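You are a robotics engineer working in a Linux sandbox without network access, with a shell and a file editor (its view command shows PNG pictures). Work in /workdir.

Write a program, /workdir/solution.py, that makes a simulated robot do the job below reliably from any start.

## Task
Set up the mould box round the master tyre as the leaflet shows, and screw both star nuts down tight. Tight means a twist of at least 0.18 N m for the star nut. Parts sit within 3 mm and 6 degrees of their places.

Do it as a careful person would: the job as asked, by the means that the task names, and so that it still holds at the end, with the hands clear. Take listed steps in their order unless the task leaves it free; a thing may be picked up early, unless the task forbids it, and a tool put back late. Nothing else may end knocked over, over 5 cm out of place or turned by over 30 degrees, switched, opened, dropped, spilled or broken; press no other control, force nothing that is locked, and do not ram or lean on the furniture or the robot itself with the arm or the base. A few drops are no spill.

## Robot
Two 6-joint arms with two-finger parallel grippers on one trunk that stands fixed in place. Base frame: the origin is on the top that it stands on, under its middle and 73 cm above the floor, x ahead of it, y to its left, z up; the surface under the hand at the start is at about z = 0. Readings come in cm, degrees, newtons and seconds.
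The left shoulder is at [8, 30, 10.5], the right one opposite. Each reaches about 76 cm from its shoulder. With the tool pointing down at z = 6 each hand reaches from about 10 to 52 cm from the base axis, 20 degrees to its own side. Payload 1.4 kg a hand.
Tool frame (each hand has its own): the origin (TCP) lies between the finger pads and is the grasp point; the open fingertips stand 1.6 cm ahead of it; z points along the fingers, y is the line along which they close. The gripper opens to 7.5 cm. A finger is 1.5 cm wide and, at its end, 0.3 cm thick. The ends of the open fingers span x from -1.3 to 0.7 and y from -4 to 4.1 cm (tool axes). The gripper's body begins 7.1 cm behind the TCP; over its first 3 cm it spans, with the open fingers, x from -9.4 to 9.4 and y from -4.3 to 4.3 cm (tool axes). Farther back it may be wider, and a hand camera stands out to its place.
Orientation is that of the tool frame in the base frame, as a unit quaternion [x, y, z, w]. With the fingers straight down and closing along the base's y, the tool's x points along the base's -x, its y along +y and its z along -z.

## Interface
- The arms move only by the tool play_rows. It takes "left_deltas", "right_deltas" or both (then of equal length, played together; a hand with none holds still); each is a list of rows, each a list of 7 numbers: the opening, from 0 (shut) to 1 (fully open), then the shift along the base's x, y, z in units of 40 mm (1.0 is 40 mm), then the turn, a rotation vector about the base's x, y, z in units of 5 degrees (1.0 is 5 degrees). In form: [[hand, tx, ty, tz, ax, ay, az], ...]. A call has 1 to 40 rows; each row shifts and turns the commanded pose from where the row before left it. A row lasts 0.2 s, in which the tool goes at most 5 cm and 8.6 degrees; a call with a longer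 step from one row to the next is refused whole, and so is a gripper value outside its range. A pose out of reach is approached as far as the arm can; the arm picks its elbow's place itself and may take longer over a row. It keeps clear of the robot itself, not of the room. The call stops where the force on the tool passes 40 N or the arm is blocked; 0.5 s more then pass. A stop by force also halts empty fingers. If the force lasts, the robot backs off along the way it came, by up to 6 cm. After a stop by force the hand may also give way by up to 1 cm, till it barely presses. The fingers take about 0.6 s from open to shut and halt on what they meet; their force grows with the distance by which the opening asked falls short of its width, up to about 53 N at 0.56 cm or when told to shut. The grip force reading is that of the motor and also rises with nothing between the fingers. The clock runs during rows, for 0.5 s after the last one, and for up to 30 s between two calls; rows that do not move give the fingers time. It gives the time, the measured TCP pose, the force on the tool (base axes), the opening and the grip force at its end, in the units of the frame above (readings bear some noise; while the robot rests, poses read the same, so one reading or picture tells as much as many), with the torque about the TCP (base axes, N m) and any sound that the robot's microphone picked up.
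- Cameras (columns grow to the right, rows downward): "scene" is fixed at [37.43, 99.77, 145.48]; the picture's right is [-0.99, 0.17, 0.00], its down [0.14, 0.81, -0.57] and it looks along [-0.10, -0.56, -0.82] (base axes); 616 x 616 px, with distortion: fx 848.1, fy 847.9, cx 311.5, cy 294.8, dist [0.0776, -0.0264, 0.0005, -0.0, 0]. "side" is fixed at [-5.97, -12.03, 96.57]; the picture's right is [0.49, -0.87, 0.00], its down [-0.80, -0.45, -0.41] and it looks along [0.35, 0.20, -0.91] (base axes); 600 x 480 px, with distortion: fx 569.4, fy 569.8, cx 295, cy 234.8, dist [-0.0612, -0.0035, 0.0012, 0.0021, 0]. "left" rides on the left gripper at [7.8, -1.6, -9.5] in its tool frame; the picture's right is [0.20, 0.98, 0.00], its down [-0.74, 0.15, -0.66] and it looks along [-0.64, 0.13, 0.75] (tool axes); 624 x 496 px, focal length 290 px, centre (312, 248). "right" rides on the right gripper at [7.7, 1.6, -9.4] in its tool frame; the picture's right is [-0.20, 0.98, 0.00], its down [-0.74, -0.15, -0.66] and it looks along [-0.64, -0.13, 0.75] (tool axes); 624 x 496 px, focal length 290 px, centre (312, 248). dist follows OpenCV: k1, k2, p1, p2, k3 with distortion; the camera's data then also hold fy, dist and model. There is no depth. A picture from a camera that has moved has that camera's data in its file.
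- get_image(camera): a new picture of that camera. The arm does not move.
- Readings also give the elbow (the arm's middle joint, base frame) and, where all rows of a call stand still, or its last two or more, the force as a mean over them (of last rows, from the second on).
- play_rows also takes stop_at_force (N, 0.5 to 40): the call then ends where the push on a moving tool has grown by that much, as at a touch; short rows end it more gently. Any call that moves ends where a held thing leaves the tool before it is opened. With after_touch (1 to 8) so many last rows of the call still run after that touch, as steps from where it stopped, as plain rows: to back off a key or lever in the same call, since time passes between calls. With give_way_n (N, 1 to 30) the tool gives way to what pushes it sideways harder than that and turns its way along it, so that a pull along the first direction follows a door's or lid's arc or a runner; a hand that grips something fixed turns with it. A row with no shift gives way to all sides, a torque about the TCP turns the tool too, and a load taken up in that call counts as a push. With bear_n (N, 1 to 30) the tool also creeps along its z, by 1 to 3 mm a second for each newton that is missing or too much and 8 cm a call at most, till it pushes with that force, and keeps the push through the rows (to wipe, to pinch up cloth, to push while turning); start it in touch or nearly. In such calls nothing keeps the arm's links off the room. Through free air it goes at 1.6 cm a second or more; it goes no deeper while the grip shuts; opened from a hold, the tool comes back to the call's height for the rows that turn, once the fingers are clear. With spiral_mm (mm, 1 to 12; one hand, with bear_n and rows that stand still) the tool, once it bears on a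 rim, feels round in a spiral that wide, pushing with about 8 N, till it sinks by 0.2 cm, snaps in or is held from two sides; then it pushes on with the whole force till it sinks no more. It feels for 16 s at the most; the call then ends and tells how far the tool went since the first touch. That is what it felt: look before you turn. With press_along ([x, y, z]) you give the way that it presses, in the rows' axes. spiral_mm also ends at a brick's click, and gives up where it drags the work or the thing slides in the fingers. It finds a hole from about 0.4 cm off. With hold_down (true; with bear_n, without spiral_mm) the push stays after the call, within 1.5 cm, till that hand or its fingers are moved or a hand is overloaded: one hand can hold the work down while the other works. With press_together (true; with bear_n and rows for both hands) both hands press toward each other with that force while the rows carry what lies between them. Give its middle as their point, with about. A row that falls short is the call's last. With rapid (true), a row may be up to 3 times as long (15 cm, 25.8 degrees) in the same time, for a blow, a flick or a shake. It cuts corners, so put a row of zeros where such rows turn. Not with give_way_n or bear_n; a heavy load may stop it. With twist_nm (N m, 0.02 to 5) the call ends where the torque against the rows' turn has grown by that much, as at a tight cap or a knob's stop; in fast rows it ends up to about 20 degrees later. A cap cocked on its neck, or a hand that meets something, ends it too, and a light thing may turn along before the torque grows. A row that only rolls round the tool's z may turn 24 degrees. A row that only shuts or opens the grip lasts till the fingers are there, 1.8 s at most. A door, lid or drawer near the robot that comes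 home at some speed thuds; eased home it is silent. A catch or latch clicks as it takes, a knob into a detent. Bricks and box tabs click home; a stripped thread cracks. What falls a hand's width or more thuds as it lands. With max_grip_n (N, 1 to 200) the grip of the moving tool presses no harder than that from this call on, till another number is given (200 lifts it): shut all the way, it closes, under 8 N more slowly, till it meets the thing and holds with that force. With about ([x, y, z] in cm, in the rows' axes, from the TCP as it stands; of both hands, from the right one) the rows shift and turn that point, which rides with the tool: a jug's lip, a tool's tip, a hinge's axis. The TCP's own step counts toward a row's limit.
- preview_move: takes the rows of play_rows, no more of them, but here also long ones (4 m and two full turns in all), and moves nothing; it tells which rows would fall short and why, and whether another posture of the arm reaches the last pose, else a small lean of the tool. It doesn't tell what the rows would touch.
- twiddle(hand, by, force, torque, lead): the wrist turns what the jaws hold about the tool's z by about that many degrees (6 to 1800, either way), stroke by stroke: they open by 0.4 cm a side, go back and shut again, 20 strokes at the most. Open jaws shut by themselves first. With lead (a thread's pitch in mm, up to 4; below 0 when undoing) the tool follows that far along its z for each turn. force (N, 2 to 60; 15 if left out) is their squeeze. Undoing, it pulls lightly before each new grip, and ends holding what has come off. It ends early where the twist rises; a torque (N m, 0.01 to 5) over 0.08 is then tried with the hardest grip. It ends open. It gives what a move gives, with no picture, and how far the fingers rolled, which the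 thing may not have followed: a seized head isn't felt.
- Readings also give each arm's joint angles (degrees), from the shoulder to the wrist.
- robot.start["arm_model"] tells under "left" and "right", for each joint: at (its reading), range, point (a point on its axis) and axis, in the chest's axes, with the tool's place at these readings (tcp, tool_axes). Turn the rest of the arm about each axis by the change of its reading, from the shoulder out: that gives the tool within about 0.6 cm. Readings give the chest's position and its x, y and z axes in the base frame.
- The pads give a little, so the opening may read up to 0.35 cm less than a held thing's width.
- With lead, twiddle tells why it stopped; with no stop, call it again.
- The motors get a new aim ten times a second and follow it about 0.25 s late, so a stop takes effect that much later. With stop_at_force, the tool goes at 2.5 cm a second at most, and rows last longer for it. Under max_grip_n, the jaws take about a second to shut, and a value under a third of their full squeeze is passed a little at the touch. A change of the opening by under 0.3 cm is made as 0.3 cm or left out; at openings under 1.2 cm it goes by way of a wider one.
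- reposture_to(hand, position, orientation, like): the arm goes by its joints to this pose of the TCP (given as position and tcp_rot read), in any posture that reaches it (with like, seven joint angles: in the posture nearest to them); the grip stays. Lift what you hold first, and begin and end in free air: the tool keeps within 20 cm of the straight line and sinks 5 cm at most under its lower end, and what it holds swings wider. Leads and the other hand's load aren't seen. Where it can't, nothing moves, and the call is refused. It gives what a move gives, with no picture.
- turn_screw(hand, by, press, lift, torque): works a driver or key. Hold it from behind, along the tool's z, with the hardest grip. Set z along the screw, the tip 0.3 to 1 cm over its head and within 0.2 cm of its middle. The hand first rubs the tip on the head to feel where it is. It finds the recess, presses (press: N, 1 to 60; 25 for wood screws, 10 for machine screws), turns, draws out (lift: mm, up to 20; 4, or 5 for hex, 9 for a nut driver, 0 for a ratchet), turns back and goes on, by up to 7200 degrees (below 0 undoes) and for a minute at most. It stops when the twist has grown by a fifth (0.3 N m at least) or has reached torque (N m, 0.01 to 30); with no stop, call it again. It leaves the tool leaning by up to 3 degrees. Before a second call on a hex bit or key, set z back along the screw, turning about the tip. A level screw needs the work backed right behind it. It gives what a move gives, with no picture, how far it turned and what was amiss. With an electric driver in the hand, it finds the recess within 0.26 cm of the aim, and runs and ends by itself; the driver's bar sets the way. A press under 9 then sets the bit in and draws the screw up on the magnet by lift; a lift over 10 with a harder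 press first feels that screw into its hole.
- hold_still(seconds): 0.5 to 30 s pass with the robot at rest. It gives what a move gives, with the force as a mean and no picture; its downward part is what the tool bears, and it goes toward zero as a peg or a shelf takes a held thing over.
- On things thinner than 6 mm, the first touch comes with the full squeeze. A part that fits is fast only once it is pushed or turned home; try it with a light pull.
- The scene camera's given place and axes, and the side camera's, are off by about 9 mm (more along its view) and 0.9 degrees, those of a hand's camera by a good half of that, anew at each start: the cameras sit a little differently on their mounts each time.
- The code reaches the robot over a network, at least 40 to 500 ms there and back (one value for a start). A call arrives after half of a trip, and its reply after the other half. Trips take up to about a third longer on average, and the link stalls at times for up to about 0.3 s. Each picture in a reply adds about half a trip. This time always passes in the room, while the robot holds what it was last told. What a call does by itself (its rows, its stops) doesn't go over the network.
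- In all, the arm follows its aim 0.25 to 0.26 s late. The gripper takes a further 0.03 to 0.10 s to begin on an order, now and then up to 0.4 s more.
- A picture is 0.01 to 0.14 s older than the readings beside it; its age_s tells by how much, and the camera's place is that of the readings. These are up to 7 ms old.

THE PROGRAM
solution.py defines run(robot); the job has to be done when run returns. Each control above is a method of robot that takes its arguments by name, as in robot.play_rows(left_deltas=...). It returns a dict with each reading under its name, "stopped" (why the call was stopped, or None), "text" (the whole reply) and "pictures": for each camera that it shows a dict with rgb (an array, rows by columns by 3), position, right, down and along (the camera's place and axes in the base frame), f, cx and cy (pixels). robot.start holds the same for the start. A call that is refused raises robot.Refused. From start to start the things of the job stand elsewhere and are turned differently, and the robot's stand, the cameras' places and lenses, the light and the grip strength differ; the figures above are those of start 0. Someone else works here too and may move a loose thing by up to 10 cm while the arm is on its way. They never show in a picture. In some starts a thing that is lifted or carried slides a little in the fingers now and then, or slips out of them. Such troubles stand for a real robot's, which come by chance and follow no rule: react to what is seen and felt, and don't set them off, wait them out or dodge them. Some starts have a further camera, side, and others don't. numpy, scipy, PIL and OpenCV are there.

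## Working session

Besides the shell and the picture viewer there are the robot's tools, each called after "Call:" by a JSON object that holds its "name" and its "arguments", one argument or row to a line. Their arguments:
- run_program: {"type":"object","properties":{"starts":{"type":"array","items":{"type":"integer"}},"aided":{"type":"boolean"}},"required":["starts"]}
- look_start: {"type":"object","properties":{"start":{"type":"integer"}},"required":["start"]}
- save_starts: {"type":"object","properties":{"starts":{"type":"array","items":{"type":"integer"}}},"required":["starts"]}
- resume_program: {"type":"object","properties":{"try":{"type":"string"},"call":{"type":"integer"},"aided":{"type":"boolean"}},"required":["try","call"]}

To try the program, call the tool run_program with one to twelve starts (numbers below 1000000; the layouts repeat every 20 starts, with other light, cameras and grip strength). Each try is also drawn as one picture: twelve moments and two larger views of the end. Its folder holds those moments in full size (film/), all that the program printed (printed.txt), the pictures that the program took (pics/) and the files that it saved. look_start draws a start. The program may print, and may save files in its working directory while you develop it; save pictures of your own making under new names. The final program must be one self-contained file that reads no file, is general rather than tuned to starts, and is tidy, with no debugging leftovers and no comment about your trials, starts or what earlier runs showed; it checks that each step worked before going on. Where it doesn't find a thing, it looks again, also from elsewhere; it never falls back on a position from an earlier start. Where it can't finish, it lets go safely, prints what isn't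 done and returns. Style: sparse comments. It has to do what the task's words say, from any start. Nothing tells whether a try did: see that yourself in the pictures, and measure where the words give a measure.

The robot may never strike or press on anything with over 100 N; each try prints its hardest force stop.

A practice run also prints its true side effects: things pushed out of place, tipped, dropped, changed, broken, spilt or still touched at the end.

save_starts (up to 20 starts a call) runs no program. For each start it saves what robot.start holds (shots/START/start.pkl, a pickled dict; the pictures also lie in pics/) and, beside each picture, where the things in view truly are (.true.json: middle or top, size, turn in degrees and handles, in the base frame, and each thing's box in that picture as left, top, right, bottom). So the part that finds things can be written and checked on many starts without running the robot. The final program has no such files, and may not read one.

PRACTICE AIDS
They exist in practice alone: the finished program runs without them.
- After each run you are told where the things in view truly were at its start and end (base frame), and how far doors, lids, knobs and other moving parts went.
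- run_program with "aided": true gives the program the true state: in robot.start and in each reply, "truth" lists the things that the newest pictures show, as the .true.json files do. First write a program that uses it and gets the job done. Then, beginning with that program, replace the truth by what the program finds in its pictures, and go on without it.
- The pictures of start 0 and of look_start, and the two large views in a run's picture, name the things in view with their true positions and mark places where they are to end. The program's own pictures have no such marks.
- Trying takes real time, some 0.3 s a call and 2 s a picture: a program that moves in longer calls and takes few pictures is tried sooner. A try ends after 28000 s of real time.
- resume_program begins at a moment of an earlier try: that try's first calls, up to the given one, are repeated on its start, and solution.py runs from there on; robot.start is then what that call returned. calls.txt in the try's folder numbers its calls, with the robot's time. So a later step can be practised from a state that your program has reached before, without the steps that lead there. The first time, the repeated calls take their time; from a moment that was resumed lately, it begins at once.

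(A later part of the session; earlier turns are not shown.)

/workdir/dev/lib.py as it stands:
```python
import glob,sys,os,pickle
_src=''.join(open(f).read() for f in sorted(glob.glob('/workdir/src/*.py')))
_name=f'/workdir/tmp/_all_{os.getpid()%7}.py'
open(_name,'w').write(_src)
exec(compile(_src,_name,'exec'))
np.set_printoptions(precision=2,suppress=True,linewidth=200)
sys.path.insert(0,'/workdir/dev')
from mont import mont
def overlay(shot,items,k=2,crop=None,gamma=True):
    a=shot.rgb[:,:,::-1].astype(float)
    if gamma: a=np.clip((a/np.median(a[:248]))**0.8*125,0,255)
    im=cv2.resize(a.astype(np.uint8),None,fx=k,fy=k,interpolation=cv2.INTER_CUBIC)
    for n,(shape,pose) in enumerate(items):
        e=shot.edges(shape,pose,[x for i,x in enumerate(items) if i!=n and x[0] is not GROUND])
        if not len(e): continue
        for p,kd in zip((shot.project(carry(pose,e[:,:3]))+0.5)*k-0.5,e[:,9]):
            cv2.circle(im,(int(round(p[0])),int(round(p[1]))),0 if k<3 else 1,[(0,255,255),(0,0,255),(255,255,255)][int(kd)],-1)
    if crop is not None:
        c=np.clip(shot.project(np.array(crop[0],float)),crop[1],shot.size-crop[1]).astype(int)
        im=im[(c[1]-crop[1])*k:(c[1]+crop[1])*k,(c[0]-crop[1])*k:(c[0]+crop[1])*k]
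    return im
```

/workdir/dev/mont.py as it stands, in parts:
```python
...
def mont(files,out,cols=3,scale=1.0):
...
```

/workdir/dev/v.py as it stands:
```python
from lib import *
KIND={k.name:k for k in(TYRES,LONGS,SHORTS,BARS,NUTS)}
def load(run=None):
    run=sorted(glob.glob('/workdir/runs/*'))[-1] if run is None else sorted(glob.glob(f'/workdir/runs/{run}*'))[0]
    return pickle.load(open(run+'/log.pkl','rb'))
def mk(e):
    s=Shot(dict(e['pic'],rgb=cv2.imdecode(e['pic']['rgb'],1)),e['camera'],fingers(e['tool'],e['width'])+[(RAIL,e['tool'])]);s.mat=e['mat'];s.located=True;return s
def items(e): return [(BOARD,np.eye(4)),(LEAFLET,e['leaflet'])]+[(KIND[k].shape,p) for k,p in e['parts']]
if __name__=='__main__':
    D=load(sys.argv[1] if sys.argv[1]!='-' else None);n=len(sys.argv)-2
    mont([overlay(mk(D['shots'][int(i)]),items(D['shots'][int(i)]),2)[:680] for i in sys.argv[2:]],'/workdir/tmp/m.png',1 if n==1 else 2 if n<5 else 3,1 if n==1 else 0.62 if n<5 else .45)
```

```bash
cd /workdir; grep -v "^step" runs/025_start6/log.txt | cut -c1-190 | tail -32
```

```text
stroke A 360 [-0.13, 0.0, 0.07]
 484  654s  nut sh0.67 n66 (-0.00 7.22 8.78) yaw-98 tilt0.0 TRUE (0.00 7.20 8.80) yaw111 tilt0
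stroke A 541 [-0.09, 0.05, 0.06]
 491  670s  nut sh0.71 n75 (-0.01 7.22 8.73) yaw81 tilt0.0 TRUE (0.00 7.20 8.70) yaw-70 tilt0
stroke A 721 [-0.02, 0.09, 0.11]
 498  686s  nut sh0.68 n67 (-0.01 7.23 8.67) yaw-99 tilt0.0 TRUE (0.00 7.20 8.70) yaw111 tilt0
stroke A 902 [-0.16, 0.14, 0.09]
 504  702s  nut sh0.67 n69 (-0.01 7.23 8.62) yaw82 tilt0.0 TRUE (0.00 7.20 8.60) yaw-70 tilt0
stroke A 1082 [0.16, -0.21, 0.06]
 510  718s  nut sh0.67 n66 (-0.00 7.23 8.58) yaw-99 tilt0.0 TRUE (0.00 7.20 8.60) yaw110 tilt0
stroke A 1262 [-0.3, -0.36, 0.07]
 517  733s  nut sh0.67 n65 (-0.01 7.23 8.52) yaw82 tilt0.0 TRUE (0.00 7.20 8.50) yaw-69 tilt0
stroke A 1442 [-0.11, -0.09, 0.14]
 523  748s  nut sh0.66 n70 (-0.00 7.24 8.48) yaw-98 tilt0.0 TRUE (0.00 7.20 8.50) yaw111 tilt0
stroke A 1623 [-0.06, 0.21, 0.08]
 530  763s  nut sh0.60 n67 (-0.01 7.24 8.43) yaw81 tilt0.0 TRUE (0.00 7.20 8.40) yaw-69 tilt0
stroke A 1699 [-0.03, -0.25, 0.09]
 538  778s  plan_strokes: left lean10 335..130 
Traceback (most recent call last):
  File "/workdir/dev/trace_.py", line 110, in traced
    try: (body or lib.run)(G['rec'])
         ~~~~~~~~~~~~~~~~~^^^^^^^^^^
  File "/workdir/dev/exp.py", line 59, in body
    j.turn_to(B,2500,2040,1.0 if v<3 else .7,1.4);j.turn_to(A,2500,2080,.7,1.4);j.turn_to(B,2500,0,1.1,1.4)
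    ~~~~~~~~~^^^^^^^^^^^^^^^^^^^^^^^^^^^^^^^^^^^^
  File "/workdir/dev/exp.py", line 23, in turn_to
    self.measure_nut(arm, seat)
    ~~~~~~~~~~~~~~~~^^^^^^^^^^^
  File "/workdir/dev/exp.py", line 12, in measure_nut
    raise Trouble('the nut on the stud was not seen')
lib.Trouble: the nut on the stud was not seen
 541  783s  END real 1056s
```

```bash
cd /workdir; grep -v "^step\|^stroke" runs/025_start12/log.txt | cut -c1-190 | awk '/take bar/{f=1} f' | head -60; echo; grep -n "nut" runs/025_start11/log.txt | head -8 | cut -c1-190;  grep -v "^step" runs/025_start6/log.txt | cut -c1-190 | grep -i "nut" | head -14; grep -v "^step" runs/025_start6/log.txt | cut -c1-190 | awk '/place nut/{f++} f>=2' | head -30
```

```text
 280  429s  take bar
 282  434s   locate: True #61 sh0.96 n183/sh0.97 n188 (-0.02 0.06 -0.02 0.36 0.10 -0.07) (-2.29 -24.94 0.88) yaw94 tilt0.4 TRUE (-2.30 -25.00 0.95) yaw-86 tilt0 
 284  436s   locate: True #62 sh0.95 n190/sh0.95 n190 (0.01 0.01 -0.03 0.42 0.10 -0.05) (-2.28 -24.93 0.87) yaw94 tilt0.4 TRUE (-2.30 -25.00 0.95) yaw-86 tilt0 
 293  446s   check_hold: #63 sh0.79 n150/sh0.80 n151 (0.02 -0.01 -0.01 -0.08 0.01 -0.28) (-2.62 -25.09 3.62) yaw94 tilt1.1 TRUE (-2.60 -25.10 3.65) yaw-86 tilt1 
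 293  446s  first_move: bar right w3.8 lean20/20 -> (0.00 0.00 6.70) yaw90 tilt0.0 checks1 
 293  446s  place bar
 295  452s   check_hold: #64 sh0.85 n157/sh0.85 n157 (0.01 -0.01 -0.01 -0.12 0.06 -0.35) (0.35 -0.12 10.29) yaw90 tilt1.0 TRUE (0.40 -0.10 10.25) yaw-90 tilt1 
 298  455s   check_hold: #65 sh0.83 n157/sh0.83 n157 (0.00 -0.01 -0.00 -0.12 0.07 -0.33) (-0.03 -0.19 9.71) yaw90 tilt0.4 TRUE (0.00 -0.20 9.75) yaw-90 tilt1 
 312  470s   push: stop at 0.08 (want -0.30) err (0.05 -0.05 0.09 -0.44 -0.59 0.05) [10.9s]
 315  474s  inspect 
 319  480s      tyre #66,67 sh0.92 n66/sh0.86 n66  (-0.05 0.00 4.06) yaw0 tilt0.0 TRUE (0.00 0.00 4.10) yaw-61 tilt0
 319  480s      long wall #66,67 sh0.87 n324/sh0.88 n342  (3.71 0.00 4.31) yaw90 tilt0.1 TRUE (3.70 0.00 4.30) yaw-90 tilt0
 319  480s      long wall #66,67 sh0.81 n471/sh0.81 n466  (-3.71 0.04 4.30) yaw90 tilt0.2 TRUE (-3.70 0.00 4.30) yaw-90 tilt0
 319  480s      short wall #66,67 sh0.68 n78/sh0.86 n90 LOOSE (-0.01 5.25 4.41) yaw-0 tilt1.5 TRUE (0.00 5.30 4.30) yaw-180 tilt0
 319  480s      short wall #66,67 sh0.28 n109/sh0.65 n109  (-0.10 -5.31 4.33) yaw-0 tilt0.1 TRUE (0.00 -5.30 4.30) yaw180 tilt0
 319  480s      bar #66,67 sh0.86 n499/sh0.87 n507  (-0.01 0.09 6.73) yaw90 tilt0.2 TRUE (0.00 0.10 6.75) yaw-90 tilt0
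 319  480s  find short wall
 333  510s   identify: REJECT short wall #73 (-2.56 -0.74 1.60) [4.5s]
Trouble: the short wall was not found
 402  684s  find short wall
 447  784s   identify: REJECT short wall #120 (-0.58 -4.08 1.60) 
 449  788s   identify: REJECT short wall #121 (1.70 -2.43 1.60) 
Trouble: the short wall was not found
 484  877s  find short wall
 495  903s   identify: REJECT short wall #141 (0.78 -2.26 1.60) 
 529  978s   identify: REJECT short wall #154 (-0.62 -4.03 1.60) 
 531  982s   identify: REJECT short wall #155 (1.65 -2.40 1.60) 
Trouble: the short wall was not found
 566 1071s  find short wall
 577 1098s   identify: REJECT short wall #175 (0.71 -2.27 1.60) 
 613 1176s   identify: REJECT short wall #188 (-1.23 -3.62 1.60) 
 615 1182s   identify: REJECT short wall #190 (1.80 -2.19 1.60) 
Trouble: the short wall was not found
 650 1271s  find short wall
 661 1297s   identify: REJECT short wall #210 (0.79 -2.28 1.60) 
 697 1374s   identify: REJECT short wall #223 (-1.25 -3.68 1.60) 
 699 1380s   identify: REJECT short wall #225 (1.66 -2.35 1.60) 
Trouble: the short wall was not found
 734 1472s  find short wall
 781 1578s   identify: REJECT short wall #258 (-1.29 -3.69 1.60) 
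 783 1584s   identify: REJECT short wall #260 (1.78 -2.13 1.60) 
Trouble: the short wall was not found
 818 1672s  find short wall
 829 1699s   identify: REJECT short wall #280 (0.90 -2.34 1.60) 
 863 1774s   identify: REJECT short wall #293 (-0.58 -4.08 1.60) 
 865 1778s   identify: REJECT short wall #294 (1.71 -2.45 1.60) 
Trouble: the short wall was not found
 900 1867s  find short wall
 911 1893s   identify: REJECT short wall #314 (0.75 -2.27 1.60) 
 945 1968s   identify: REJECT short wall #327 (-0.58 -4.01 1.60) 
 947 1972s   identify: REJECT short wall #328 (1.70 -2.38 1.60) 
Trouble: the short wall was not found
 982 2062s  find short wall
 993 2088s   identify: REJECT short wall #348 (0.70 -2.23 1.60) 
1027 2163s   identify: REJECT short wall #361 (-0.63 -4.01 1.60) 
1029 2167s   identify: REJECT short wall #362 (1.62 -2.40 1.60) 
Trouble: the short wall was not found
1064 2258s  find short wall
1075 2284s   identify: REJECT short wall #382 (0.72 -2.30 1.60) 
1109 2359s   identify: REJECT short wall #395 (-0.57 -4.01 1.60) 

5:  28   52s  fit_blobs: nut #9,10 sh0.83 n179 (13.44 -29.09 1.70) yaw155 tilt0.0 TRUE (13.40 -29.10 1.70) yaw65 tilt0 
6:  30   56s  fit_blobs: nut #9,11 sh0.61 n103 (8.39 -36.87 1.85) yaw-53 tilt42.9 TRUE (8.30 -36.90 1.70) yaw102 tilt0 
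146: 495  582s  first_move: nut right w2.4 lean30/30 -> (0.00 7.20 8.90) yaw-40 tilt0.0 checks6 
147: 495  582s  take nut
151: 510  602s  first_move: nut right w2.4 lean30/30 -> (0.00 7.20 8.90) yaw-40 tilt0.0 checks4 
152: 510  602s  place nut
156: 530  623s  first_move: nut right w2.4 lean28/-20 -> (0.00 -7.20 8.90) yaw-160 tilt0.0 checks23 
157: 530  623s  take nut
  26   48s  identify: REJECT nut #7 (-12.10 2.40 1.60) [4.5s]
  38   70s  fit_blobs: nut #13,14 sh0.77 n177 (-11.42 -39.75 0.80) yaw131 tilt0.0 TRUE (-11.40 -39.70 0.80) yaw41 tilt0 
  40   74s  fit_blobs: nut #13,15 sh0.67 n111 (10.94 -40.27 1.39) yaw9 tilt88.0 TRUE (11.20 -39.70 1.20) yaw175 tilt90 
 368  498s  first_move: nut right w2.4 lean0/0 -> (-10.00 -12.00 1.70) yaw-120 tilt0.0 checks77 
 368  498s  take nut
 381  518s  first_move: nut right w2.4 lean-0/-0 -> (-10.00 -12.00 1.70) yaw-120 tilt0.0 checks58 
 381  518s  place nut
 393  533s  first_move: nut left w2.4 lean10/10 -> (0.00 7.20 8.90) yaw-100 tilt0.0 checks4 
 393  533s  take nut
 406  552s  first_move: nut left w2.4 lean13/13 -> (0.00 7.20 8.90) yaw-100 tilt0.0 checks4 
 406  552s  place nut
 425  572s  first_move: nut right w2.7 lean29/-60 -> (0.00 -7.20 8.90) yaw-60 tilt0.0 checks5 
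 425  572s  take nut
 440  592s  first_move: nut right w2.7 lean30/-60 -> (0.00 -7.20 8.90) yaw-60 tilt0.0 checks2 
 406  552s  place nut
 408  556s   check_hold: #85 sh0.77 n55/sh0.77 n56 (0.00 -0.00 0.00 0.00 0.00 0.01) (0.03 7.02 11.76) yaw-100 tilt0.3 TRUE (0.00 7.00 11.80) yaw110 tilt3 
 411  559s   check_hold: #86 sh0.80 n57/sh0.81 n57 (-0.01 0.00 0.00 0.01 0.00 -0.01) (0.06 7.13 10.55) yaw-100 tilt0.5 TRUE (0.10 7.10 10.50) yaw110 tilt3 
 422  568s   push: stop at -0.05 (want -0.30) err (-0.00 0.02 -0.05 0.14 -0.01 0.14) [7.9s]
 425  572s  first_move: nut right w2.7 lean29/-60 -> (0.00 -7.20 8.90) yaw-60 tilt0.0 checks5 
 425  572s  take nut
 428  580s   look: #87 right False v0.91 sh0.88 n48 st1 
 428  580s   locate: True #87 sh0.50 n63/sh0.79 n90 LOOSE(0.14 -0.16 -0.24 -0.03 7.26 -2.14) (11.08 -40.43 1.15) yaw-146 tilt88.7 TRUE (11.20 -39.70 1.20) yaw175 tilt90 
 430  582s   look: #88 right False v0.91 sh0.92 n57 st2 
 430  582s   locate: True #88 sh0.74 n86/sh0.78 n90 (-0.07 -0.21 0.04 0.06 0.02 2.09) (11.01 -40.64 1.25) yaw-68 tilt89.9 TRUE (11.20 -39.70 1.20) yaw175 tilt90 
 440  592s   look: #89 right False v0.91 sh0.91 n49 st2 
 440  592s   check_hold: #89 sh0.84 n74/sh0.80 n73 (0.02 -0.01 -0.03 0.00 0.04 -0.01) (10.93 -40.71 3.95) yaw2 tilt90.1 TRUE (11.10 -39.70 3.90) yaw176 tilt90 
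 440  592s  first_move: nut right w2.7 lean30/-60 -> (0.00 -7.20 8.90) yaw-60 tilt0.0 checks2 
 440  592s  place nut
 442  598s   check_hold: #90 sh0.80 n72/sh0.77 n72 (0.01 -0.01 -0.03 0.01 0.05 0.07) (0.27 -7.40 11.98) yaw-61 tilt0.9 TRUE (0.30 -7.40 12.60) yaw149 tilt179 
 444  599s   check_hold: #91 sh0.78 n72/sh0.77 n72 (0.02 -0.01 -0.02 0.01 0.05 0.05) (-0.05 -7.26 10.41) yaw-60 tilt0.3 TRUE (0.00 -7.30 10.90) yaw150 tilt179 
 458  613s  plan_strokes: left lean0 360..140 
 461  621s  nut sh0.77 n89 (0.00 7.23 8.87) yaw-99 tilt0.0 TRUE (0.00 7.20 8.90) yaw110 tilt0
 467  625s  nut sh0.68 n80 (0.00 7.24 8.87) yaw-99 tilt0.0 TRUE (0.00 7.20 8.90) yaw110 tilt0
stroke A 180 [-0.15, -0.27, 0.04]
 476  638s  nut sh0.70 n69 (0.00 7.21 8.82) yaw81 tilt0.0 TRUE (0.00 7.20 8.80) yaw-69 tilt0
stroke A 360 [-0.13, 0.0, 0.07]
 484  654s  nut sh0.67 n66 (-0.00 7.22 8.78) yaw-98 tilt0.0 TRUE (0.00 7.20 8.80) yaw111 tilt0
stroke A 541 [-0.09, 0.05, 0.06]
 491  670s  nut sh0.71 n75 (-0.01 7.22 8.73) yaw81 tilt0.0 TRUE (0.00 7.20 8.70) yaw-70 tilt0
stroke A 721 [-0.02, 0.09, 0.11]
 498  686s  nut sh0.68 n67 (-0.01 7.23 8.67) yaw-99 tilt0.0 TRUE (0.00 7.20 8.70) yaw111 tilt0
stroke A 902 [-0.16, 0.14, 0.09]
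 504  702s  nut sh0.67 n69 (-0.01 7.23 8.62) yaw82 tilt0.0 TRUE (0.00 7.20 8.60) yaw-70 tilt0
stroke A 1082 [0.16, -0.21, 0.06]
```

```bash
cd /workdir/dev; cat > n1.py <<'E'
from v import *
ims=[]
for run,ids,pt in(('025_start11',(9,11,93,94),(8.3,-36.9,1.7)),('025_start6',(13,15,87,88),(11,-40.3,1.2)),('025_start8',(7,11,15,16),(-5,-12.4,1.7))):
    D=load(run)
    for i in ids:
        s=mk(D['shots'][i]);ims.append(overlay(s,[(KIND[k].shape,p) for k,p in D['shots'][i]['parts'] if k=='nut'],4,(pt,50)))
mont(ims,'/workdir/tmp/m.png',4,1)
E
python n1.py
```

```text
(no output)
```

View /workdir/tmp/m.png

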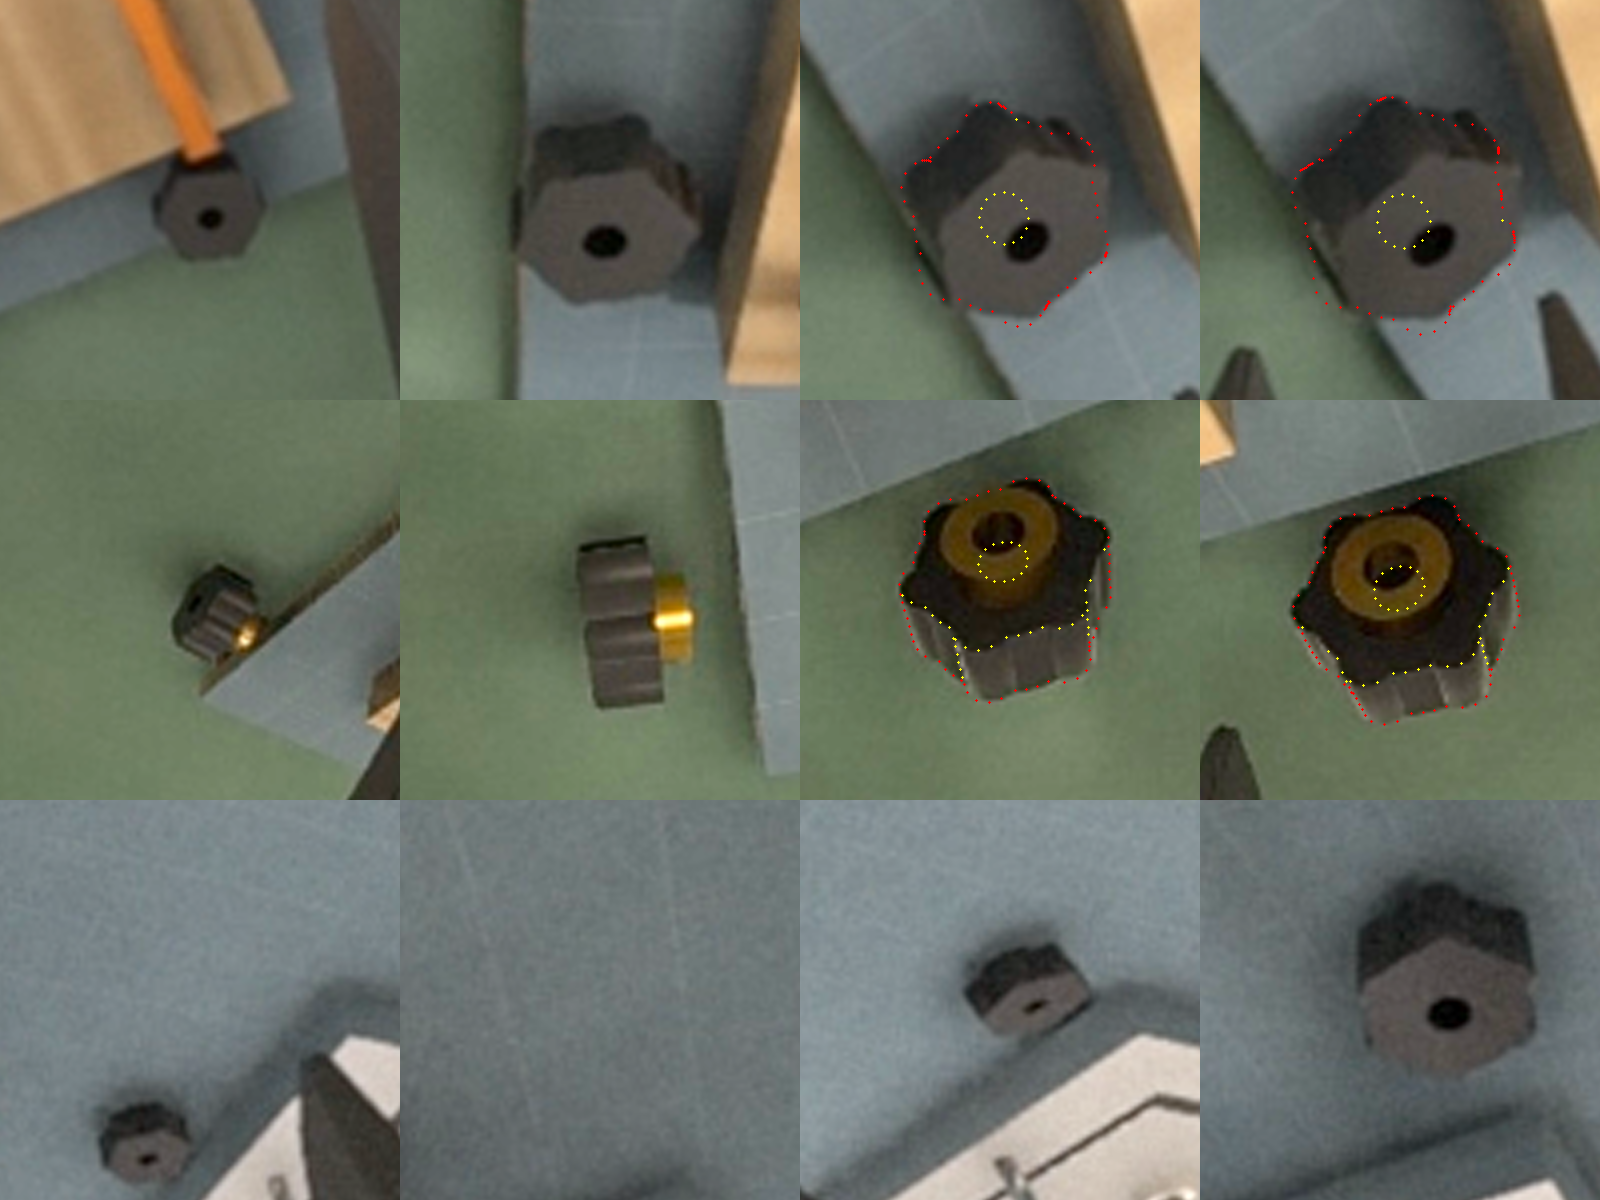

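```bash
cd /workdir; ls runs | tail -32 | tr '\n' ' '; cat dev/turns.py dev/steps.py; for r in 024 025; do python dev/steps.py $r | cut -c1-420; done | head -70
```

```text
007_start26 007_start37 008_start0 009_start0 010_start0 011_start0 012_start0 013_start0 014_start0 015_start0 016_start3 017_start3 018_start3 019_start3 020_start0 021_start0 022_start0 023_start1 023_start2 023_start4 024_start22 024_start24 024_start44 024_start9 025_start10 025_start11 025_start12 025_start13 025_start5 025_start6 025_start7 025_start8 import sys,re,glob
for run in sys.argv[1:]:
  for f in sorted(glob.glob(f'/workdir/runs/{run}*/log.txt')):
    print(f);tot={};cur=None;steps=[]
    for l in open(f):
        m=re.search(r'screw \((\S+) (\S+)',l)
        if m: cur='A' if float(m[2])>0 else 'B'
        if l.startswith('step'): steps.append(eval(re.match(r'step \[(.*?)\] (\[.*?\])',l)[2])[2])
        if l.startswith('stroke'):
            w=l.split();a=tot.get(cur,0);tot[cur]=a+float(w[2])-float(w[4])
            print(cur,'h',w[1],'h+turns %.2f'%(float(w[1])+a/3600),'%d..%d'%(a,tot[cur]),' '.join('%d'%(100*sum(steps[i:i+3])/len(steps[i:i+3])) for i in range(0,len(steps),3)));steps=[]
import sys,re,glob
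for f in sorted(glob.glob(f'/workdir/runs/{sys.argv[1]}*/log.txt')):
    seqs=[]
    for l in open(f):
        w=l.split()
        if 'plan_strokes' in l: seqs.append([])
        if l.startswith('step'): seqs[-1].append((w[1],w[2],int(100*float(w[6])),l[l.index('['):l.index(']')+1]))
    print(f.split('/')[-2])
    for s in seqs:
        if s: print('  ',s[0][0],' '.join('%s:%d'%x[1:3] for x in s[:-7:max(1,len(s)//7)]+s[-7:]),s[-1][3])
024_start22
   A 1949:8 2007:13 2073:9 2139:8 2200:5 2265:7 2330:11 2381:6 2384:12 2386:9 2389:13 2393:8 2396:6 2398:8 [-173.0, -122.0, -90.0]
024_start24
   A 1999:4 2019:5 2046:7 2073:7 2100:9 2126:7 2152:20 2165:22 2168:18 2172:26 2175:26 2177:27 2180:28 2184:28 [89.0, -149.0, -112.0]
024_start44
   A 1949:10 1955:3 1960:7 1966:4 1972:8 1978:7 1981:8 1984:2 1987:5 1990:5 1993:10 1996:8 1999:8 [110.0, 35.0, -90.0]
   B 1949:3 1953:9 1955:2 1961:8 1966:4 1972:6 1978:4 1981:9 1984:10 1987:8 1990:2 1993:8 1996:2 1999:8 [-93.0, 34.0, -90.0]
   B 1999:-2 2007:6 2016:7 2025:8 2033:6 2042:13 2045:7 2048:11 2051:12 2054:10 2056:8 2059:16 [-153.0, 34.0, -90.0]
   A 1999:3 2007:10 2015:6 2024:6 2033:4 2042:6 2045:6 2048:8 2051:7 2054:6 2057:3 2059:8 [-153.0, -26.0, -90.0]
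   B 2059:9 2064:19 2069:27 2075:26 2080:35 2086:52 2088:45 2091:52 2093:51 2096:59 2099:59 2101:72 [166.0, -27.0, -91.0]
   A 2059:2 2066:11 2075:11 2084:12 2093:15 2101:13 2104:12 2107:15 2110:14 2113:14 2116:10 2119:11 [165.0, -87.0, -91.0]
   B 2101:-3 2102:25 2104:61 [165.0, -87.0, -91.0]
   A 2119:12 2139:16 2159:11 2180:19 2201:17 2221:24 2242:20 2260:19 2262:18 2265:28 2268:20 2271:20 2274:22 2276:64 [164.0, 118.0, -91.0]
   B 2104:9 2105:50 2106:64 2109:67 2111:82 [163.0, 118.0, -91.0]
024_start9
   B 1949:7 2008:9 2073:9 2139:3 2200:12 2265:9 2328:8 2381:7 2384:8 2387:13 2390:7 2393:7 2396:5 2399:6 [-131.0, 176.0, -91.0]
025_start10
025_start11
025_start12
025_start13
   A 2039:4 2088:5 2138:6 2184:6 2235:5 2285:19 2334:46 2372:56 2375:57 2378:65 2381:67 2384:64 2387:62 2390:74 [10.0, 124.0, -91.0]
   B 2078:41 2091:51 2106:52 2120:55 2135:55 2150:65 2161:53 2165:64 2168:64 2171:61 2174:64 2176:48 2178:85 [-76.0, 118.0, -96.0]
   A 2389:9 2399:77 2415:60 2433:19 2447:25 2460:63 2477:22 2480:33 2483:25 2486:17 2490:19 2494:-15 2497:4 [-76.0, 118.0, -96.0]
025_start5
   A 2039:8 2088:8 2141:5 2196:4 2242:42 2293:88 2348:62 2384:60 2387:59 2390:60 2393:63 2396:57 2399:63 2402:57 [33.0, -115.0, -169.0]
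025_start6
025_start7
   B 2039:4 2071:7 2103:5 2135:13 2162:14 2194:32 2225:52 2239:56 2242:56 2245:63 2248:61 2251:68 2254:65 2257:75 [55.0, 94.0, -90.0]
   A 2077:28 2091:32 2106:44 2121:40 2136:43 2151:43 2160:48 2163:43 2165:56 2169:52 2172:46 2174:60 2176:74 [53.0, 10.0, -91.0]
   B 2257:1 2267:78 2281:72 2299:25 2315:16 2328:34 2345:-2 2348:15 2350:35 2352:43 2356:20 2359:28 2364:0 [52.0, 10.0, -92.0]
025_start8
```

```bash
cd /workdir; grep -v "^step" runs/024_start44/log.txt | cut -c1-150 | awk '/place nut/{f++} f>=1' | grep -v "locate\|first_move" | head -75 | sed 's/tilt0.0//; s/  */ /g'
```

```text
 372 621s place nut
 374 627s check_hold: #75 sh0.73 n57/sh0.73 n57 (-0.01 -0.00 0.00 0.01 0.07 0.00) (0.02 7.02 11.60) yaw-40 tilt0.6 TRUE (0.00 7.00 11.60) yaw-130 t
 377 630s check_hold: #76 sh0.73 n58/sh0.73 n58 (-0.00 -0.00 0.00 0.01 0.06 -0.00) (0.04 7.17 9.93) yaw-40 tilt0.4 TRUE (0.00 7.10 10.00) yaw-130 t
 387 643s push: stop at -0.01 (want -0.30) err (-0.05 0.09 -0.01 0.45 0.04 0.16) [5.7s]
 390 647s take nut
 392 653s look: #77 right True v0.91 sh0.86 n72 st1 
 394 655s look: #78 right False v0.91 sh0.82 n60 st0 
 403 667s look: #79 right True v0.91 sh0.84 n69 st1 
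 403 667s check_hold: #79 sh0.76 n46/sh0.92 n58 LOOSE(-0.07 -0.00 -0.02 0.00 2.23 -0.01) (-7.59 -39.77 3.82) yaw-168 tilt2.0 TRUE (-7.60 -39.90 3.7
 403 667s place nut
 405 673s check_hold: #80 sh0.77 n49/sh0.90 n54 LOOSE(0.03 -0.01 0.32 -0.00 -2.09 0.02) (0.61 -7.04 11.33) yaw-41 tilt1.7 TRUE (0.60 -7.10 11.40) y
 405 673s place nut
 407 675s check_hold: #81 sh0.90 n54/sh0.90 n53 (0.01 -0.01 -0.00 0.00 -0.03 0.00) (0.06 -7.31 11.45) yaw-40 tilt0.4 TRUE (0.00 -7.30 11.50) yaw110
 409 677s check_hold: #82 sh0.90 n53/sh0.90 n52 (0.00 -0.01 -0.00 0.00 -0.02 0.02) (-0.22 -7.18 10.48) yaw-40 tilt0.2 TRUE (-0.20 -7.20 10.50) yaw1
 419 690s push: stop at -0.02 (want -0.30) err (0.02 0.03 -0.02 0.08 -0.04 0.09) [6.2s]
 422 694s plan_strokes: left lean0 360..120 
 425 703s nut sh0.77 n90 (0.00 7.22 8.87) yaw-40 TRUE (0.00 7.20 8.90) yaw-130 tilt0
 431 710s nut sh0.75 n84 (-0.00 7.22 8.88) yaw-40 TRUE (0.00 7.20 8.90) yaw-130 tilt0
stroke A 200 [-0.35, -0.08, 0.05]
 440 726s nut sh0.70 n72 (0.01 7.21 8.82) yaw121 TRUE (0.00 7.20 8.80) yaw31 tilt0
stroke A 380 [-0.11, 0.05, 0.03]
 448 745s nut sh0.68 n76 (0.01 7.21 8.77) yaw-58 TRUE (0.00 7.20 8.80) yaw-149 tilt0
stroke A 560 [-0.18, 0.05, 0.07]
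 455 763s nut sh0.66 n80 (0.02 7.20 8.72) yaw121 TRUE (0.00 7.20 8.70) yaw32 tilt0
stroke A 740 [-0.26, -0.09, 0.09]
 463 782s nut sh0.65 n74 (0.02 7.21 8.67) yaw-59 TRUE (0.00 7.20 8.70) yaw-148 tilt0
stroke A 921 [-0.12, 0.12, 0.04]
 470 799s nut sh0.66 n80 (0.02 7.21 8.62) yaw121 TRUE (0.00 7.20 8.60) yaw31 tilt0
stroke A 1100 [-0.03, 0.09, 0.09]
 478 818s nut sh0.64 n73 (0.02 7.21 8.57) yaw-58 TRUE (0.00 7.20 8.60) yaw-149 tilt0
stroke A 1281 [-0.23, -0.24, 0.08]
 486 837s nut sh0.65 n76 (0.02 7.21 8.52) yaw122 TRUE (0.00 7.20 8.50) yaw31 tilt0
stroke A 1462 [-0.14, 0.14, 0.08]
 492 855s nut sh0.71 n77 (0.03 7.22 8.47) yaw-58 TRUE (0.00 7.20 8.50) yaw-149 tilt0
stroke A 1643 [-0.22, -0.01, 0.08]
 500 873s nut sh0.64 n78 (0.04 7.21 8.42) yaw120 TRUE (0.00 7.20 8.40) yaw31 tilt0
stroke A 1822 [-0.28, 0.02, 0.12]
 506 890s nut sh0.66 n81 (0.04 7.21 8.37) yaw-59 TRUE (0.00 7.20 8.40) yaw-148 tilt0
stroke A 1999 [-0.1, 0.16, 0.08]
 532 930s plan_strokes: right lean10 50..-140 
 535 943s nut sh0.75 n79 (-0.03 -7.21 8.87) yaw-41 TRUE (0.00 -7.20 8.90) yaw110 tilt0
 540 948s nut sh0.66 n71 (-0.02 -7.22 8.87) yaw-42 TRUE (0.00 -7.20 8.90) yaw110 tilt0
stroke B 158 [0.05, -0.1, 0.1]
 549 963s nut sh0.68 n73 (-0.06 -7.18 8.83) yaw161 TRUE (-0.10 -7.20 8.80) yaw-49 tilt0
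stroke B 338 [-0.16, 0.03, 0.06]
 558 983s nut sh0.76 n76 (-0.09 -7.17 8.78) yaw-20 TRUE (-0.10 -7.20 8.80) yaw131 tilt0
stroke B 517 [-0.07, 0.1, 0.07]
 564 1000s nut sh0.70 n73 (-0.06 -7.16 8.73) yaw161 TRUE (-0.10 -7.20 8.70) yaw-49 tilt0
stroke B 696 [0.0, -0.05, 0.07]
 573 1020s nut sh0.69 n70 (-0.04 -7.17 8.68) yaw-19 TRUE (-0.10 -7.20 8.70) yaw132 tilt0
stroke B 877 [-0.24, 0.16, 0.06]
 580 1038s nut sh0.67 n73 (-0.03 -7.17 8.63) yaw160 TRUE (-0.10 -7.20 8.60) yaw-49 tilt0
stroke B 1056 [-0.25, 0.15, 0.05]
 586 1054s nut sh0.67 n71 (-0.03 -7.17 8.58) yaw-20 TRUE (-0.10 -7.20 8.60) yaw131 tilt0
stroke B 1236 [0.24, -0.14, 0.09]
 597 1076s nut sh0.65 n73 (-0.03 -7.18 8.53) yaw160 TRUE (-0.10 -7.20 8.50) yaw-49 tilt0
stroke B 1415 [-0.25, 0.11, 0.09]
 604 1094s nut sh0.63 n67 (-0.02 -7.17 8.48) yaw-19 TRUE (-0.10 -7.20 8.50) yaw132 tilt0
stroke B 1595 [-0.21, 0.14, 0.07]
 611 1112s nut sh0.69 n72 (-0.01 -7.19 8.43) yaw162 TRUE (0.00 -7.20 8.40) yaw-48 tilt0
stroke B 1775 [-0.31, 0.02, 0.09]
 618 1130s nut sh0.66 n73 (-0.03 -7.19 8.38) yaw-19 TRUE (-0.10 -7.20 8.40) yaw132 tilt0
stroke B 1955 [-0.09, -0.04, 0.09]
 628 1151s nut sh0.63 n67 (-0.03 -7.19 8.33) yaw161 TRUE (-0.10 -7.20 8.30) yaw-49 tilt0
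stroke B 1999 [-0.15, 0.18, 0.08]
 653 1186s plan_strokes: right lean10 50..-140 
 655 1188s nut sh0.65 n77 (-0.02 -7.23 8.31) yaw119 TRUE (-0.10 -7.20 8.30) yaw-93 tilt0
 660 1194s nut sh0.63 n80 (-0.04 -7.23 8.31) yaw116 tilt0.1 TRUE (-0.10 -7.20 8.30) yaw-93 tilt0
stroke B 2059 [0.21, -0.2, 0.16]
 691 1232s plan_strokes: left lean0 360..120 
 694 1241s nut sh0.71 n84 (0.02 7.18 8.32) yaw124 TRUE (0.00 7.20 8.30) yaw34 tilt0
 700 1248s nut sh0.63 n75 (0.02 7.18 8.32) yaw124 TRUE (0.00 7.20 8.30) yaw34 tilt0
stroke A 2059 [0.13, 0.09, 0.08]
 731 1286s plan_strokes: right lean10 50..-140 
 734 1296s nut sh0.73 n84 (-0.03 -7.23 8.30) yaw56 TRUE (-0.10 -7.20 8.30) yaw-153 tilt0
```

```bash
cd /workdir; grep "^step" runs/024_start24/log.txt | tail -22 | cut -c1-100; echo; grep -v "^step" runs/024_start24/log.txt | grep "place\|nut sh" | cut -c1-120 | head -5; echo; grep "^step A" runs/024_start44/log.txt | tail -8| cut -c1-100; echo;  grep "^step A" runs/025_start7/log.txt | tail -7| cut -c1-100; echo;  grep "^step B" runs/025_start13/log.txt | tail -7| cut -c1-100; echo; grep "^step A" runs/025_start5/log.txt | sed -n 56,100p | awk 'NR%2' | cut -c1-100
```

```text
step A 2120 lag 1.0 tz 0.05 Fz 6.0 [111.0, -86.0, -89.0] 
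step A 2123 lag 0.9 tz 0.11 Fz 5.2 [111.0, -89.0, -89.0] 
step A 2126 lag 1.1 tz 0.07 Fz 5.6 [111.0, -92.0, -89.0] 
step A 2129 lag 1.3 tz 0.08 Fz 2.5 [111.0, -95.0, -89.0] 
step A 2132 lag 0.9 tz 0.07 Fz 4.7 [111.0, -98.0, -89.0] 
step A 2135 lag 1.1 tz 0.07 Fz 3.5 [111.0, -101.0, -89.0] 
step A 2138 lag 0.9 tz 0.07 Fz 2.5 [111.0, -104.0, -89.0] 
step A 2141 lag 1.3 tz 0.13 Fz 3.2 [111.0, -107.0, -89.0] 
step A 2143 lag 1.8 tz 0.11 Fz 4.5 [111.0, -109.0, -89.0] 
step A 2147 lag 1.2 tz 0.22 Fz 2.6 [111.0, -113.0, -89.0] 
step A 2150 lag 1.2 tz 0.19 Fz 6.0 [110.0, -116.0, -90.0] 
step A 2152 lag 1.8 tz 0.20 Fz 1.0 [110.0, -118.0, -90.0] 
step A 2156 lag 1.3 tz 0.16 Fz 4.2 [108.0, -121.0, -92.0] 
step A 2159 lag 0.9 tz 0.24 Fz 2.0 [105.0, -125.0, -95.0] 
step A 2162 lag 0.8 tz 0.26 Fz 3.5 [102.0, -128.0, -98.0] 
step A 2165 lag 0.9 tz 0.22 Fz 4.0 [100.0, -131.0, -100.0] 
step A 2168 lag 0.7 tz 0.18 Fz 3.6 [98.0, -134.0, -102.0] 
step A 2172 lag 0.2 tz 0.26 Fz 6.1 [96.0, -137.0, -104.0] 
step A 2175 lag 0.2 tz 0.26 Fz 4.6 [94.0, -140.0, -106.0] 
step A 2177 lag 0.3 tz 0.27 Fz 4.6 [91.0, -143.0, -109.0] 
step A 2180 lag 0.4 tz 0.29 Fz 3.7 [91.0, -146.0, -110.0] 
step A 2184 lag -0.0 tz 0.28 Fz 4.9 [89.0, -149.0, -112.0] 

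  63  123s  place nut
 123  218s  place nut
 146  249s  nut sh0.86 n95 (-0.01 7.23 8.88) yaw-40 tilt0.0 TRUE (0.00 7.20 8.90) yaw-130 tilt0
 152  254s  nut sh0.86 n93 (0.00 7.23 8.88) yaw-40 tilt0.0 TRUE (0.00 7.20 8.90) yaw-130 tilt0
 161  267s  nut sh0.86 n90 (0.00 7.21 8.82) yaw121 tilt0.0 TRUE (0.00 7.20 8.80) yaw30 tilt0

step A 2257 lag 1.1 tz 0.25 Fz 6.2 [164.0, 136.0, -91.0] 
step A 2260 lag 0.9 tz 0.19 Fz 6.2 [164.0, 133.0, -91.0] 
step A 2262 lag 1.3 tz 0.18 Fz 5.6 [164.0, 131.0, -91.0] 
step A 2265 lag 1.4 tz 0.28 Fz 2.0 [164.0, 128.0, -91.0] 
step A 2268 lag 1.2 tz 0.20 Fz 4.1 [164.0, 125.0, -91.0] 
step A 2271 lag 1.3 tz 0.20 Fz 5.4 [164.0, 122.0, -91.0] 
step A 2274 lag 1.4 tz 0.22 Fz 2.8 [164.0, 119.0, -91.0] 
step A 2276 lag 2.8 tz 0.64 Fz 4.7 [164.0, 118.0, -91.0] 

step A 2160 lag 3.6 tz 0.48 Fz 6.5 [53.0, 23.0, -91.0] 
step A 2163 lag 4.0 tz 0.43 Fz 5.6 [53.0, 21.0, -91.0] 
step A 2165 lag 4.2 tz 0.56 Fz 3.2 [53.0, 18.0, -91.0] 
step A 2169 lag 3.9 tz 0.52 Fz 4.4 [53.0, 15.0, -91.0] 
step A 2172 lag 3.9 tz 0.46 Fz 4.7 [53.0, 12.0, -91.0] 
step A 2174 lag 4.4 tz 0.60 Fz 5.4 [53.0, 10.0, -91.0] 
step A 2176 lag 5.1 tz 0.74 Fz 6.1 [53.0, 10.0, -91.0] 

step B 2161 lag 4.0 tz 0.53 Fz 5.1 [-60.0, 118.0, -96.0] 
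step B 2165 lag 3.6 tz 0.64 Fz 2.6 [-64.0, 118.0, -96.0] 
step B 2168 lag 3.5 tz 0.64 Fz 3.0 [-67.0, 118.0, -96.0] 
step B 2171 lag 3.5 tz 0.61 Fz 3.0 [-70.0, 118.0, -96.0] 
step B 2174 lag 3.7 tz 0.64 Fz 2.2 [-72.0, 118.0, -96.0] 
step B 2176 lag 3.9 tz 0.48 Fz 3.6 [-75.0, 118.0, -96.0] 
step B 2178 lag 4.8 tz 0.85 Fz 7.4 [-76.0, 118.0, -96.0] 

step A 2198 lag 1.2 tz 0.12 Fz 9.4 [-125.0, -36.0, -89.0] 
step A 2204 lag 1.6 tz 0.12 Fz 5.5 [-131.0, -36.0, -89.0] 
step A 2211 lag 1.0 tz 0.05 Fz 6.2 [-137.0, -36.0, -89.0] 
step A 2215 lag 2.2 tz 0.13 Fz 7.2 [-142.0, -36.0, -89.0] 
step A 2222 lag 2.0 tz 0.15 Fz 6.4 [-148.0, -36.0, -89.0] 
step A 2222 lag 2.4 tz 0.16 Fz 6.1 [-149.0, -35.0, -89.0] 
step A 2228 lag 2.8 tz 0.20 Fz 6.3 [-154.0, -37.0, -90.0] 
step A 2234 lag 2.8 tz 0.26 Fz 6.1 [-160.0, -37.0, -90.0] 
step A 2239 lag 3.3 tz 0.27 Fz 6.8 [-166.0, -37.0, -90.0] 
step A 2245 lag 3.2 tz 0.41 Fz 6.4 [-171.0, -37.0, -90.0] 
step A 2251 lag 3.8 tz 0.45 Fz 6.4 [-177.0, -38.0, -91.0] 
step A 2256 lag 4.3 tz 0.43 Fz 5.8 [178.0, -38.0, -91.0] 
step A 2262 lag 4.9 tz 0.53 Fz 7.7 [173.0, -38.0, -91.0] 
step A 2267 lag 4.9 tz 0.54 Fz 3.9 [167.0, -38.0, -91.0] 
step A 2273 lag 5.2 tz 0.60 Fz 6.2 [162.0, -38.0, -91.0] 
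step A 2279 lag 5.6 tz 0.69 Fz 5.8 [156.0, -38.0, -91.0] 
step A 2285 lag 5.7 tz 0.72 Fz 7.7 [151.0, -38.0, -91.0] 
step A 2290 lag 6.5 tz 0.78 Fz 7.5 [145.0, -38.0, -91.0] 
step A 2297 lag 5.2 tz 0.62 Fz 7.6 [138.0, -41.0, -95.0] 
step A 2302 lag 5.8 tz 0.77 Fz 8.1 [133.0, -44.0, -97.0] 
step A 2308 lag 6.4 tz 0.79 Fz 6.3 [128.0, -46.0, -99.0] 
step A 2315 lag 5.1 tz 0.61 Fz 7.6 [120.0, -50.0, -103.0] 
step A 2321 lag 5.4 tz 0.75 Fz 4.5 [114.0, -53.0, -106.0] 
```

```bash
cd /workdir; for r in 024_start22:A 024_start9:B 025_start5:A 025_start13:A 025_start7:B 024_start44:A; do echo $r $(grep "^step ${r#*:}" runs/${r%:*}/log.txt | awk '$3>2100 && $3<2200 {printf "%d:%d ", $3, $7*100}' | cut -c1-330); done; python - <<'E'
import pickle
D=pickle.load(open('/workdir/runs/025_start7/log.pkl','rb'))
for t in D['shots'][-1]['truth']:
    if 'nut' in t['name'] or 'bar' in t['name'] or 'plate' in t['name']: print(t)
print(D['log'][-8][2]['text'])
E
for r in 022_start0 023_start1 023_start2; do python dev/turns.py $r | tail -7 | cut -c1-200; done
```

```text
024_start22:A 2103:7 2106:10 2109:7 2112:11 2114:8 2118:9 2121:3 2124:5 2127:6 2130:10 2132:4 2136:10 2139:8 2141:8 2145:2 2148:9 2151:10 2154:8 2157:9 2160:6 2163:11 2166:7 2169:8 2169:-1 2171:12 2174:7 2177:10 2179:5 2182:8 2185:9 2188:6 2191:6 2194:10 2197:6
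024_start9:B 2103:9 2106:9 2109:7 2112:6 2115:8 2118:6 2121:8 2123:8 2126:8 2130:8 2133:9 2136:10 2139:3 2142:4 2144:7 2147:7 2147:-2 2150:7 2153:5 2156:6 2159:5 2161:7 2164:6 2167:8 2170:5 2173:8 2176:9 2179:6 2182:3 2185:4 2188:6 2191:5 2194:7 2197:8
025_start5:A 2102:8 2105:12 2108:7 2111:9 2114:11 2117:9 2120:9 2123:5 2126:10 2130:6 2132:8 2136:7 2138:7 2141:5 2144:7 2147:5 2150:2 2153:6 2156:3 2159:7 2162:11 2165:10 2168:6 2171:8 2175:12 2177:9 2181:8 2183:7 2186:13 2189:5 2192:10 2196:4 2198:12
025_start13:A 2103:8 2106:10 2109:10 2112:5 2115:2 2118:10 2121:4 2124:8 2126:9 2130:8 2132:6 2136:6 2138:6 2141:3 2144:7 2147:6 2150:2 2153:4 2156:4 2159:8 2162:7 2165:5 2168:5 2171:8 2174:7 2173:3 2175:11 2178:4 2181:5 2184:6 2187:9 2190:8 2193:6 2196:4 2199:3
025_start7:B 2103:5 2106:8 2109:7 2111:9 2115:6 2117:5 2120:7 2123:6 2126:9 2129:5 2132:6 2135:13 2138:13 2141:13 2144:11 2147:15 2149:12 2149:2 2151:22 2154:11 2157:14 2159:24 2162:14 2165:22 2168:24 2171:27 2174:23 2177:19 2179:23 2182:35 2185:34 2188:32 2191:35 2194:32 2196:40 2199:33
024_start44:A 2101:13 2104:12 2107:15 2110:14 2113:14 2116:10 2119:11 2119:12 2121:15 2124:13 2127:12 2130:14 2133:11 2136:11 2139:16 2141:17 2144:21 2148:11 2150:17 2153:13 2156:12 2159:11 2162:14 2165:14 2168:15 2171:15 2174:11 2177:16 2180:19 2183:16 2186:15 2189:16 2192:12 2194:14 2197:11
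{'name': 'pouring bar', 'centre': [36.4, 15.5, 8.0], 'size': [16.8, 3.8, 2.5], 'yaw': -92.0, 'tilt': 0, 'foot_top_z': [6.7, 9.2]}
{'name': 'star nut', 'centre': [36.1, 8.2, 8.3], 'size': [2.7, 2.5, 1.6], 'yaw': 53.0, 'tilt': 0, 'foot_top_z': [7.5, 9.1]}
{'name': 'star nut', 'centre': [36.5, 22.6, 8.3], 'size': [2.7, 2.5, 1.6], 'yaw': 10.0, 'tilt': 0, 'foot_top_z': [7.5, 9.1]}
{'name': 'mould base plate', 'centre': [36.3, 15.4, 4.9], 'size': [17.6, 11.6, 7.9], 'yaw': -91.0, 'tilt': 0, 'foot_top_z': [0.9, 8.8]}
time_s: 1363.9
left_position: [37.03, 7.22, 9.62]
left_tcp_rot: [0.386, 0.913, -0.065, 0.118]
left_force: [0.2, -2.0, 4.6]
left_wrist_torque: [0.07, 0.07, 0.2]
left_gripper_width: 1.57
left_gripper_force: 40.7
left_joint angles: [35.5, 20.7, 0.0, 86.0, 58.5, 85.8, -9.7]
left_elbow: [15.2, 23.4, 35.21]
right_position: [25.56, -31.66, 18.98]
right_tcp_rot: [0.042, 0.988, -0.004, 0.149]
right_force: [0.4, -0.7, -0.8]
right_wrist_torque: [0.0, 0.01, 0.02]
right_gripper_width: 7.46
right_gripper_force: 0.1
right_joint angles: [-5.2, -20.3, 0.0, 105.7, 77.6, 89.6, -0.3]
right_elbow: [-1.09, -29.41, 35.3]
left joints allow a turn about the tool's z of: [110.0, -130.0]
chest position: [-0.0, 0.0, 10.5]
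chest axes: [[1.0, 0.0, 0.0001], [0.0, 1.0, 0.0], [-0.0001, 0.0, 1.0]]
B h 0.22 h+turns 0.63 1486..1668 
B h 0.15 h+turns 0.61 1668..1848 
B h 0.11 h+turns 0.62 1848..2028 
B h 0.05 h+turns 0.61 2028..2153 
A h 0.24 h+turns 0.69 1637..1816 
A h 0.13 h+turns 0.63 1816..1997 
A h -0.01 h+turns 0.54 1997..2166 
B h 0.09 h+turns 0.58 1769..1952 3 4 6 7 5 5 5 6 6 6 10 10 10 7 8 10
B h 0.04 h+turns 0.58 1952..2131 3 7 8 8 10 7 4 8 8 7 10 10 14 21 31 39
B h -0.0 h+turns 0.59 2131..2148 24 45
A h 0.29 h+turns 0.79 1793..1913 
A h 0.11 h+turns 0.64 1913..2033 10 10 11 8 13 14 9 10 11 12 15
A h 0.05 h+turns 0.61 2033..2154 3 15 14 16 15 19 17 16 16 21 22
A h -0.0 h+turns 0.60 2154..2210 9 21 28 25 40 47
B h 0.18 h+turns 0.63 1613..1793 
B h 0.15 h+turns 0.65 1793..1972 4 9 6 9 9 9 8 10 8 9 8 9 7 9 11 4
B h 0.11 h+turns 0.66 1972..2138 6 7 7 7 9 8 11 11 6 15 16 18 25 33 48
A h 0.24 h+turns 0.69 1628..1810 
A h 0.07 h+turns 0.57 1810..1988 4 14 13 11 12 13 9 14 14 15 10 15 14 17 16 7
A h -0.03 h+turns 0.52 1988..2166 10 13 12 14 14 17 15 16 15 17 19 16 21 20 24 32
A h -0.1 h+turns 0.50 2166..2166 1
```

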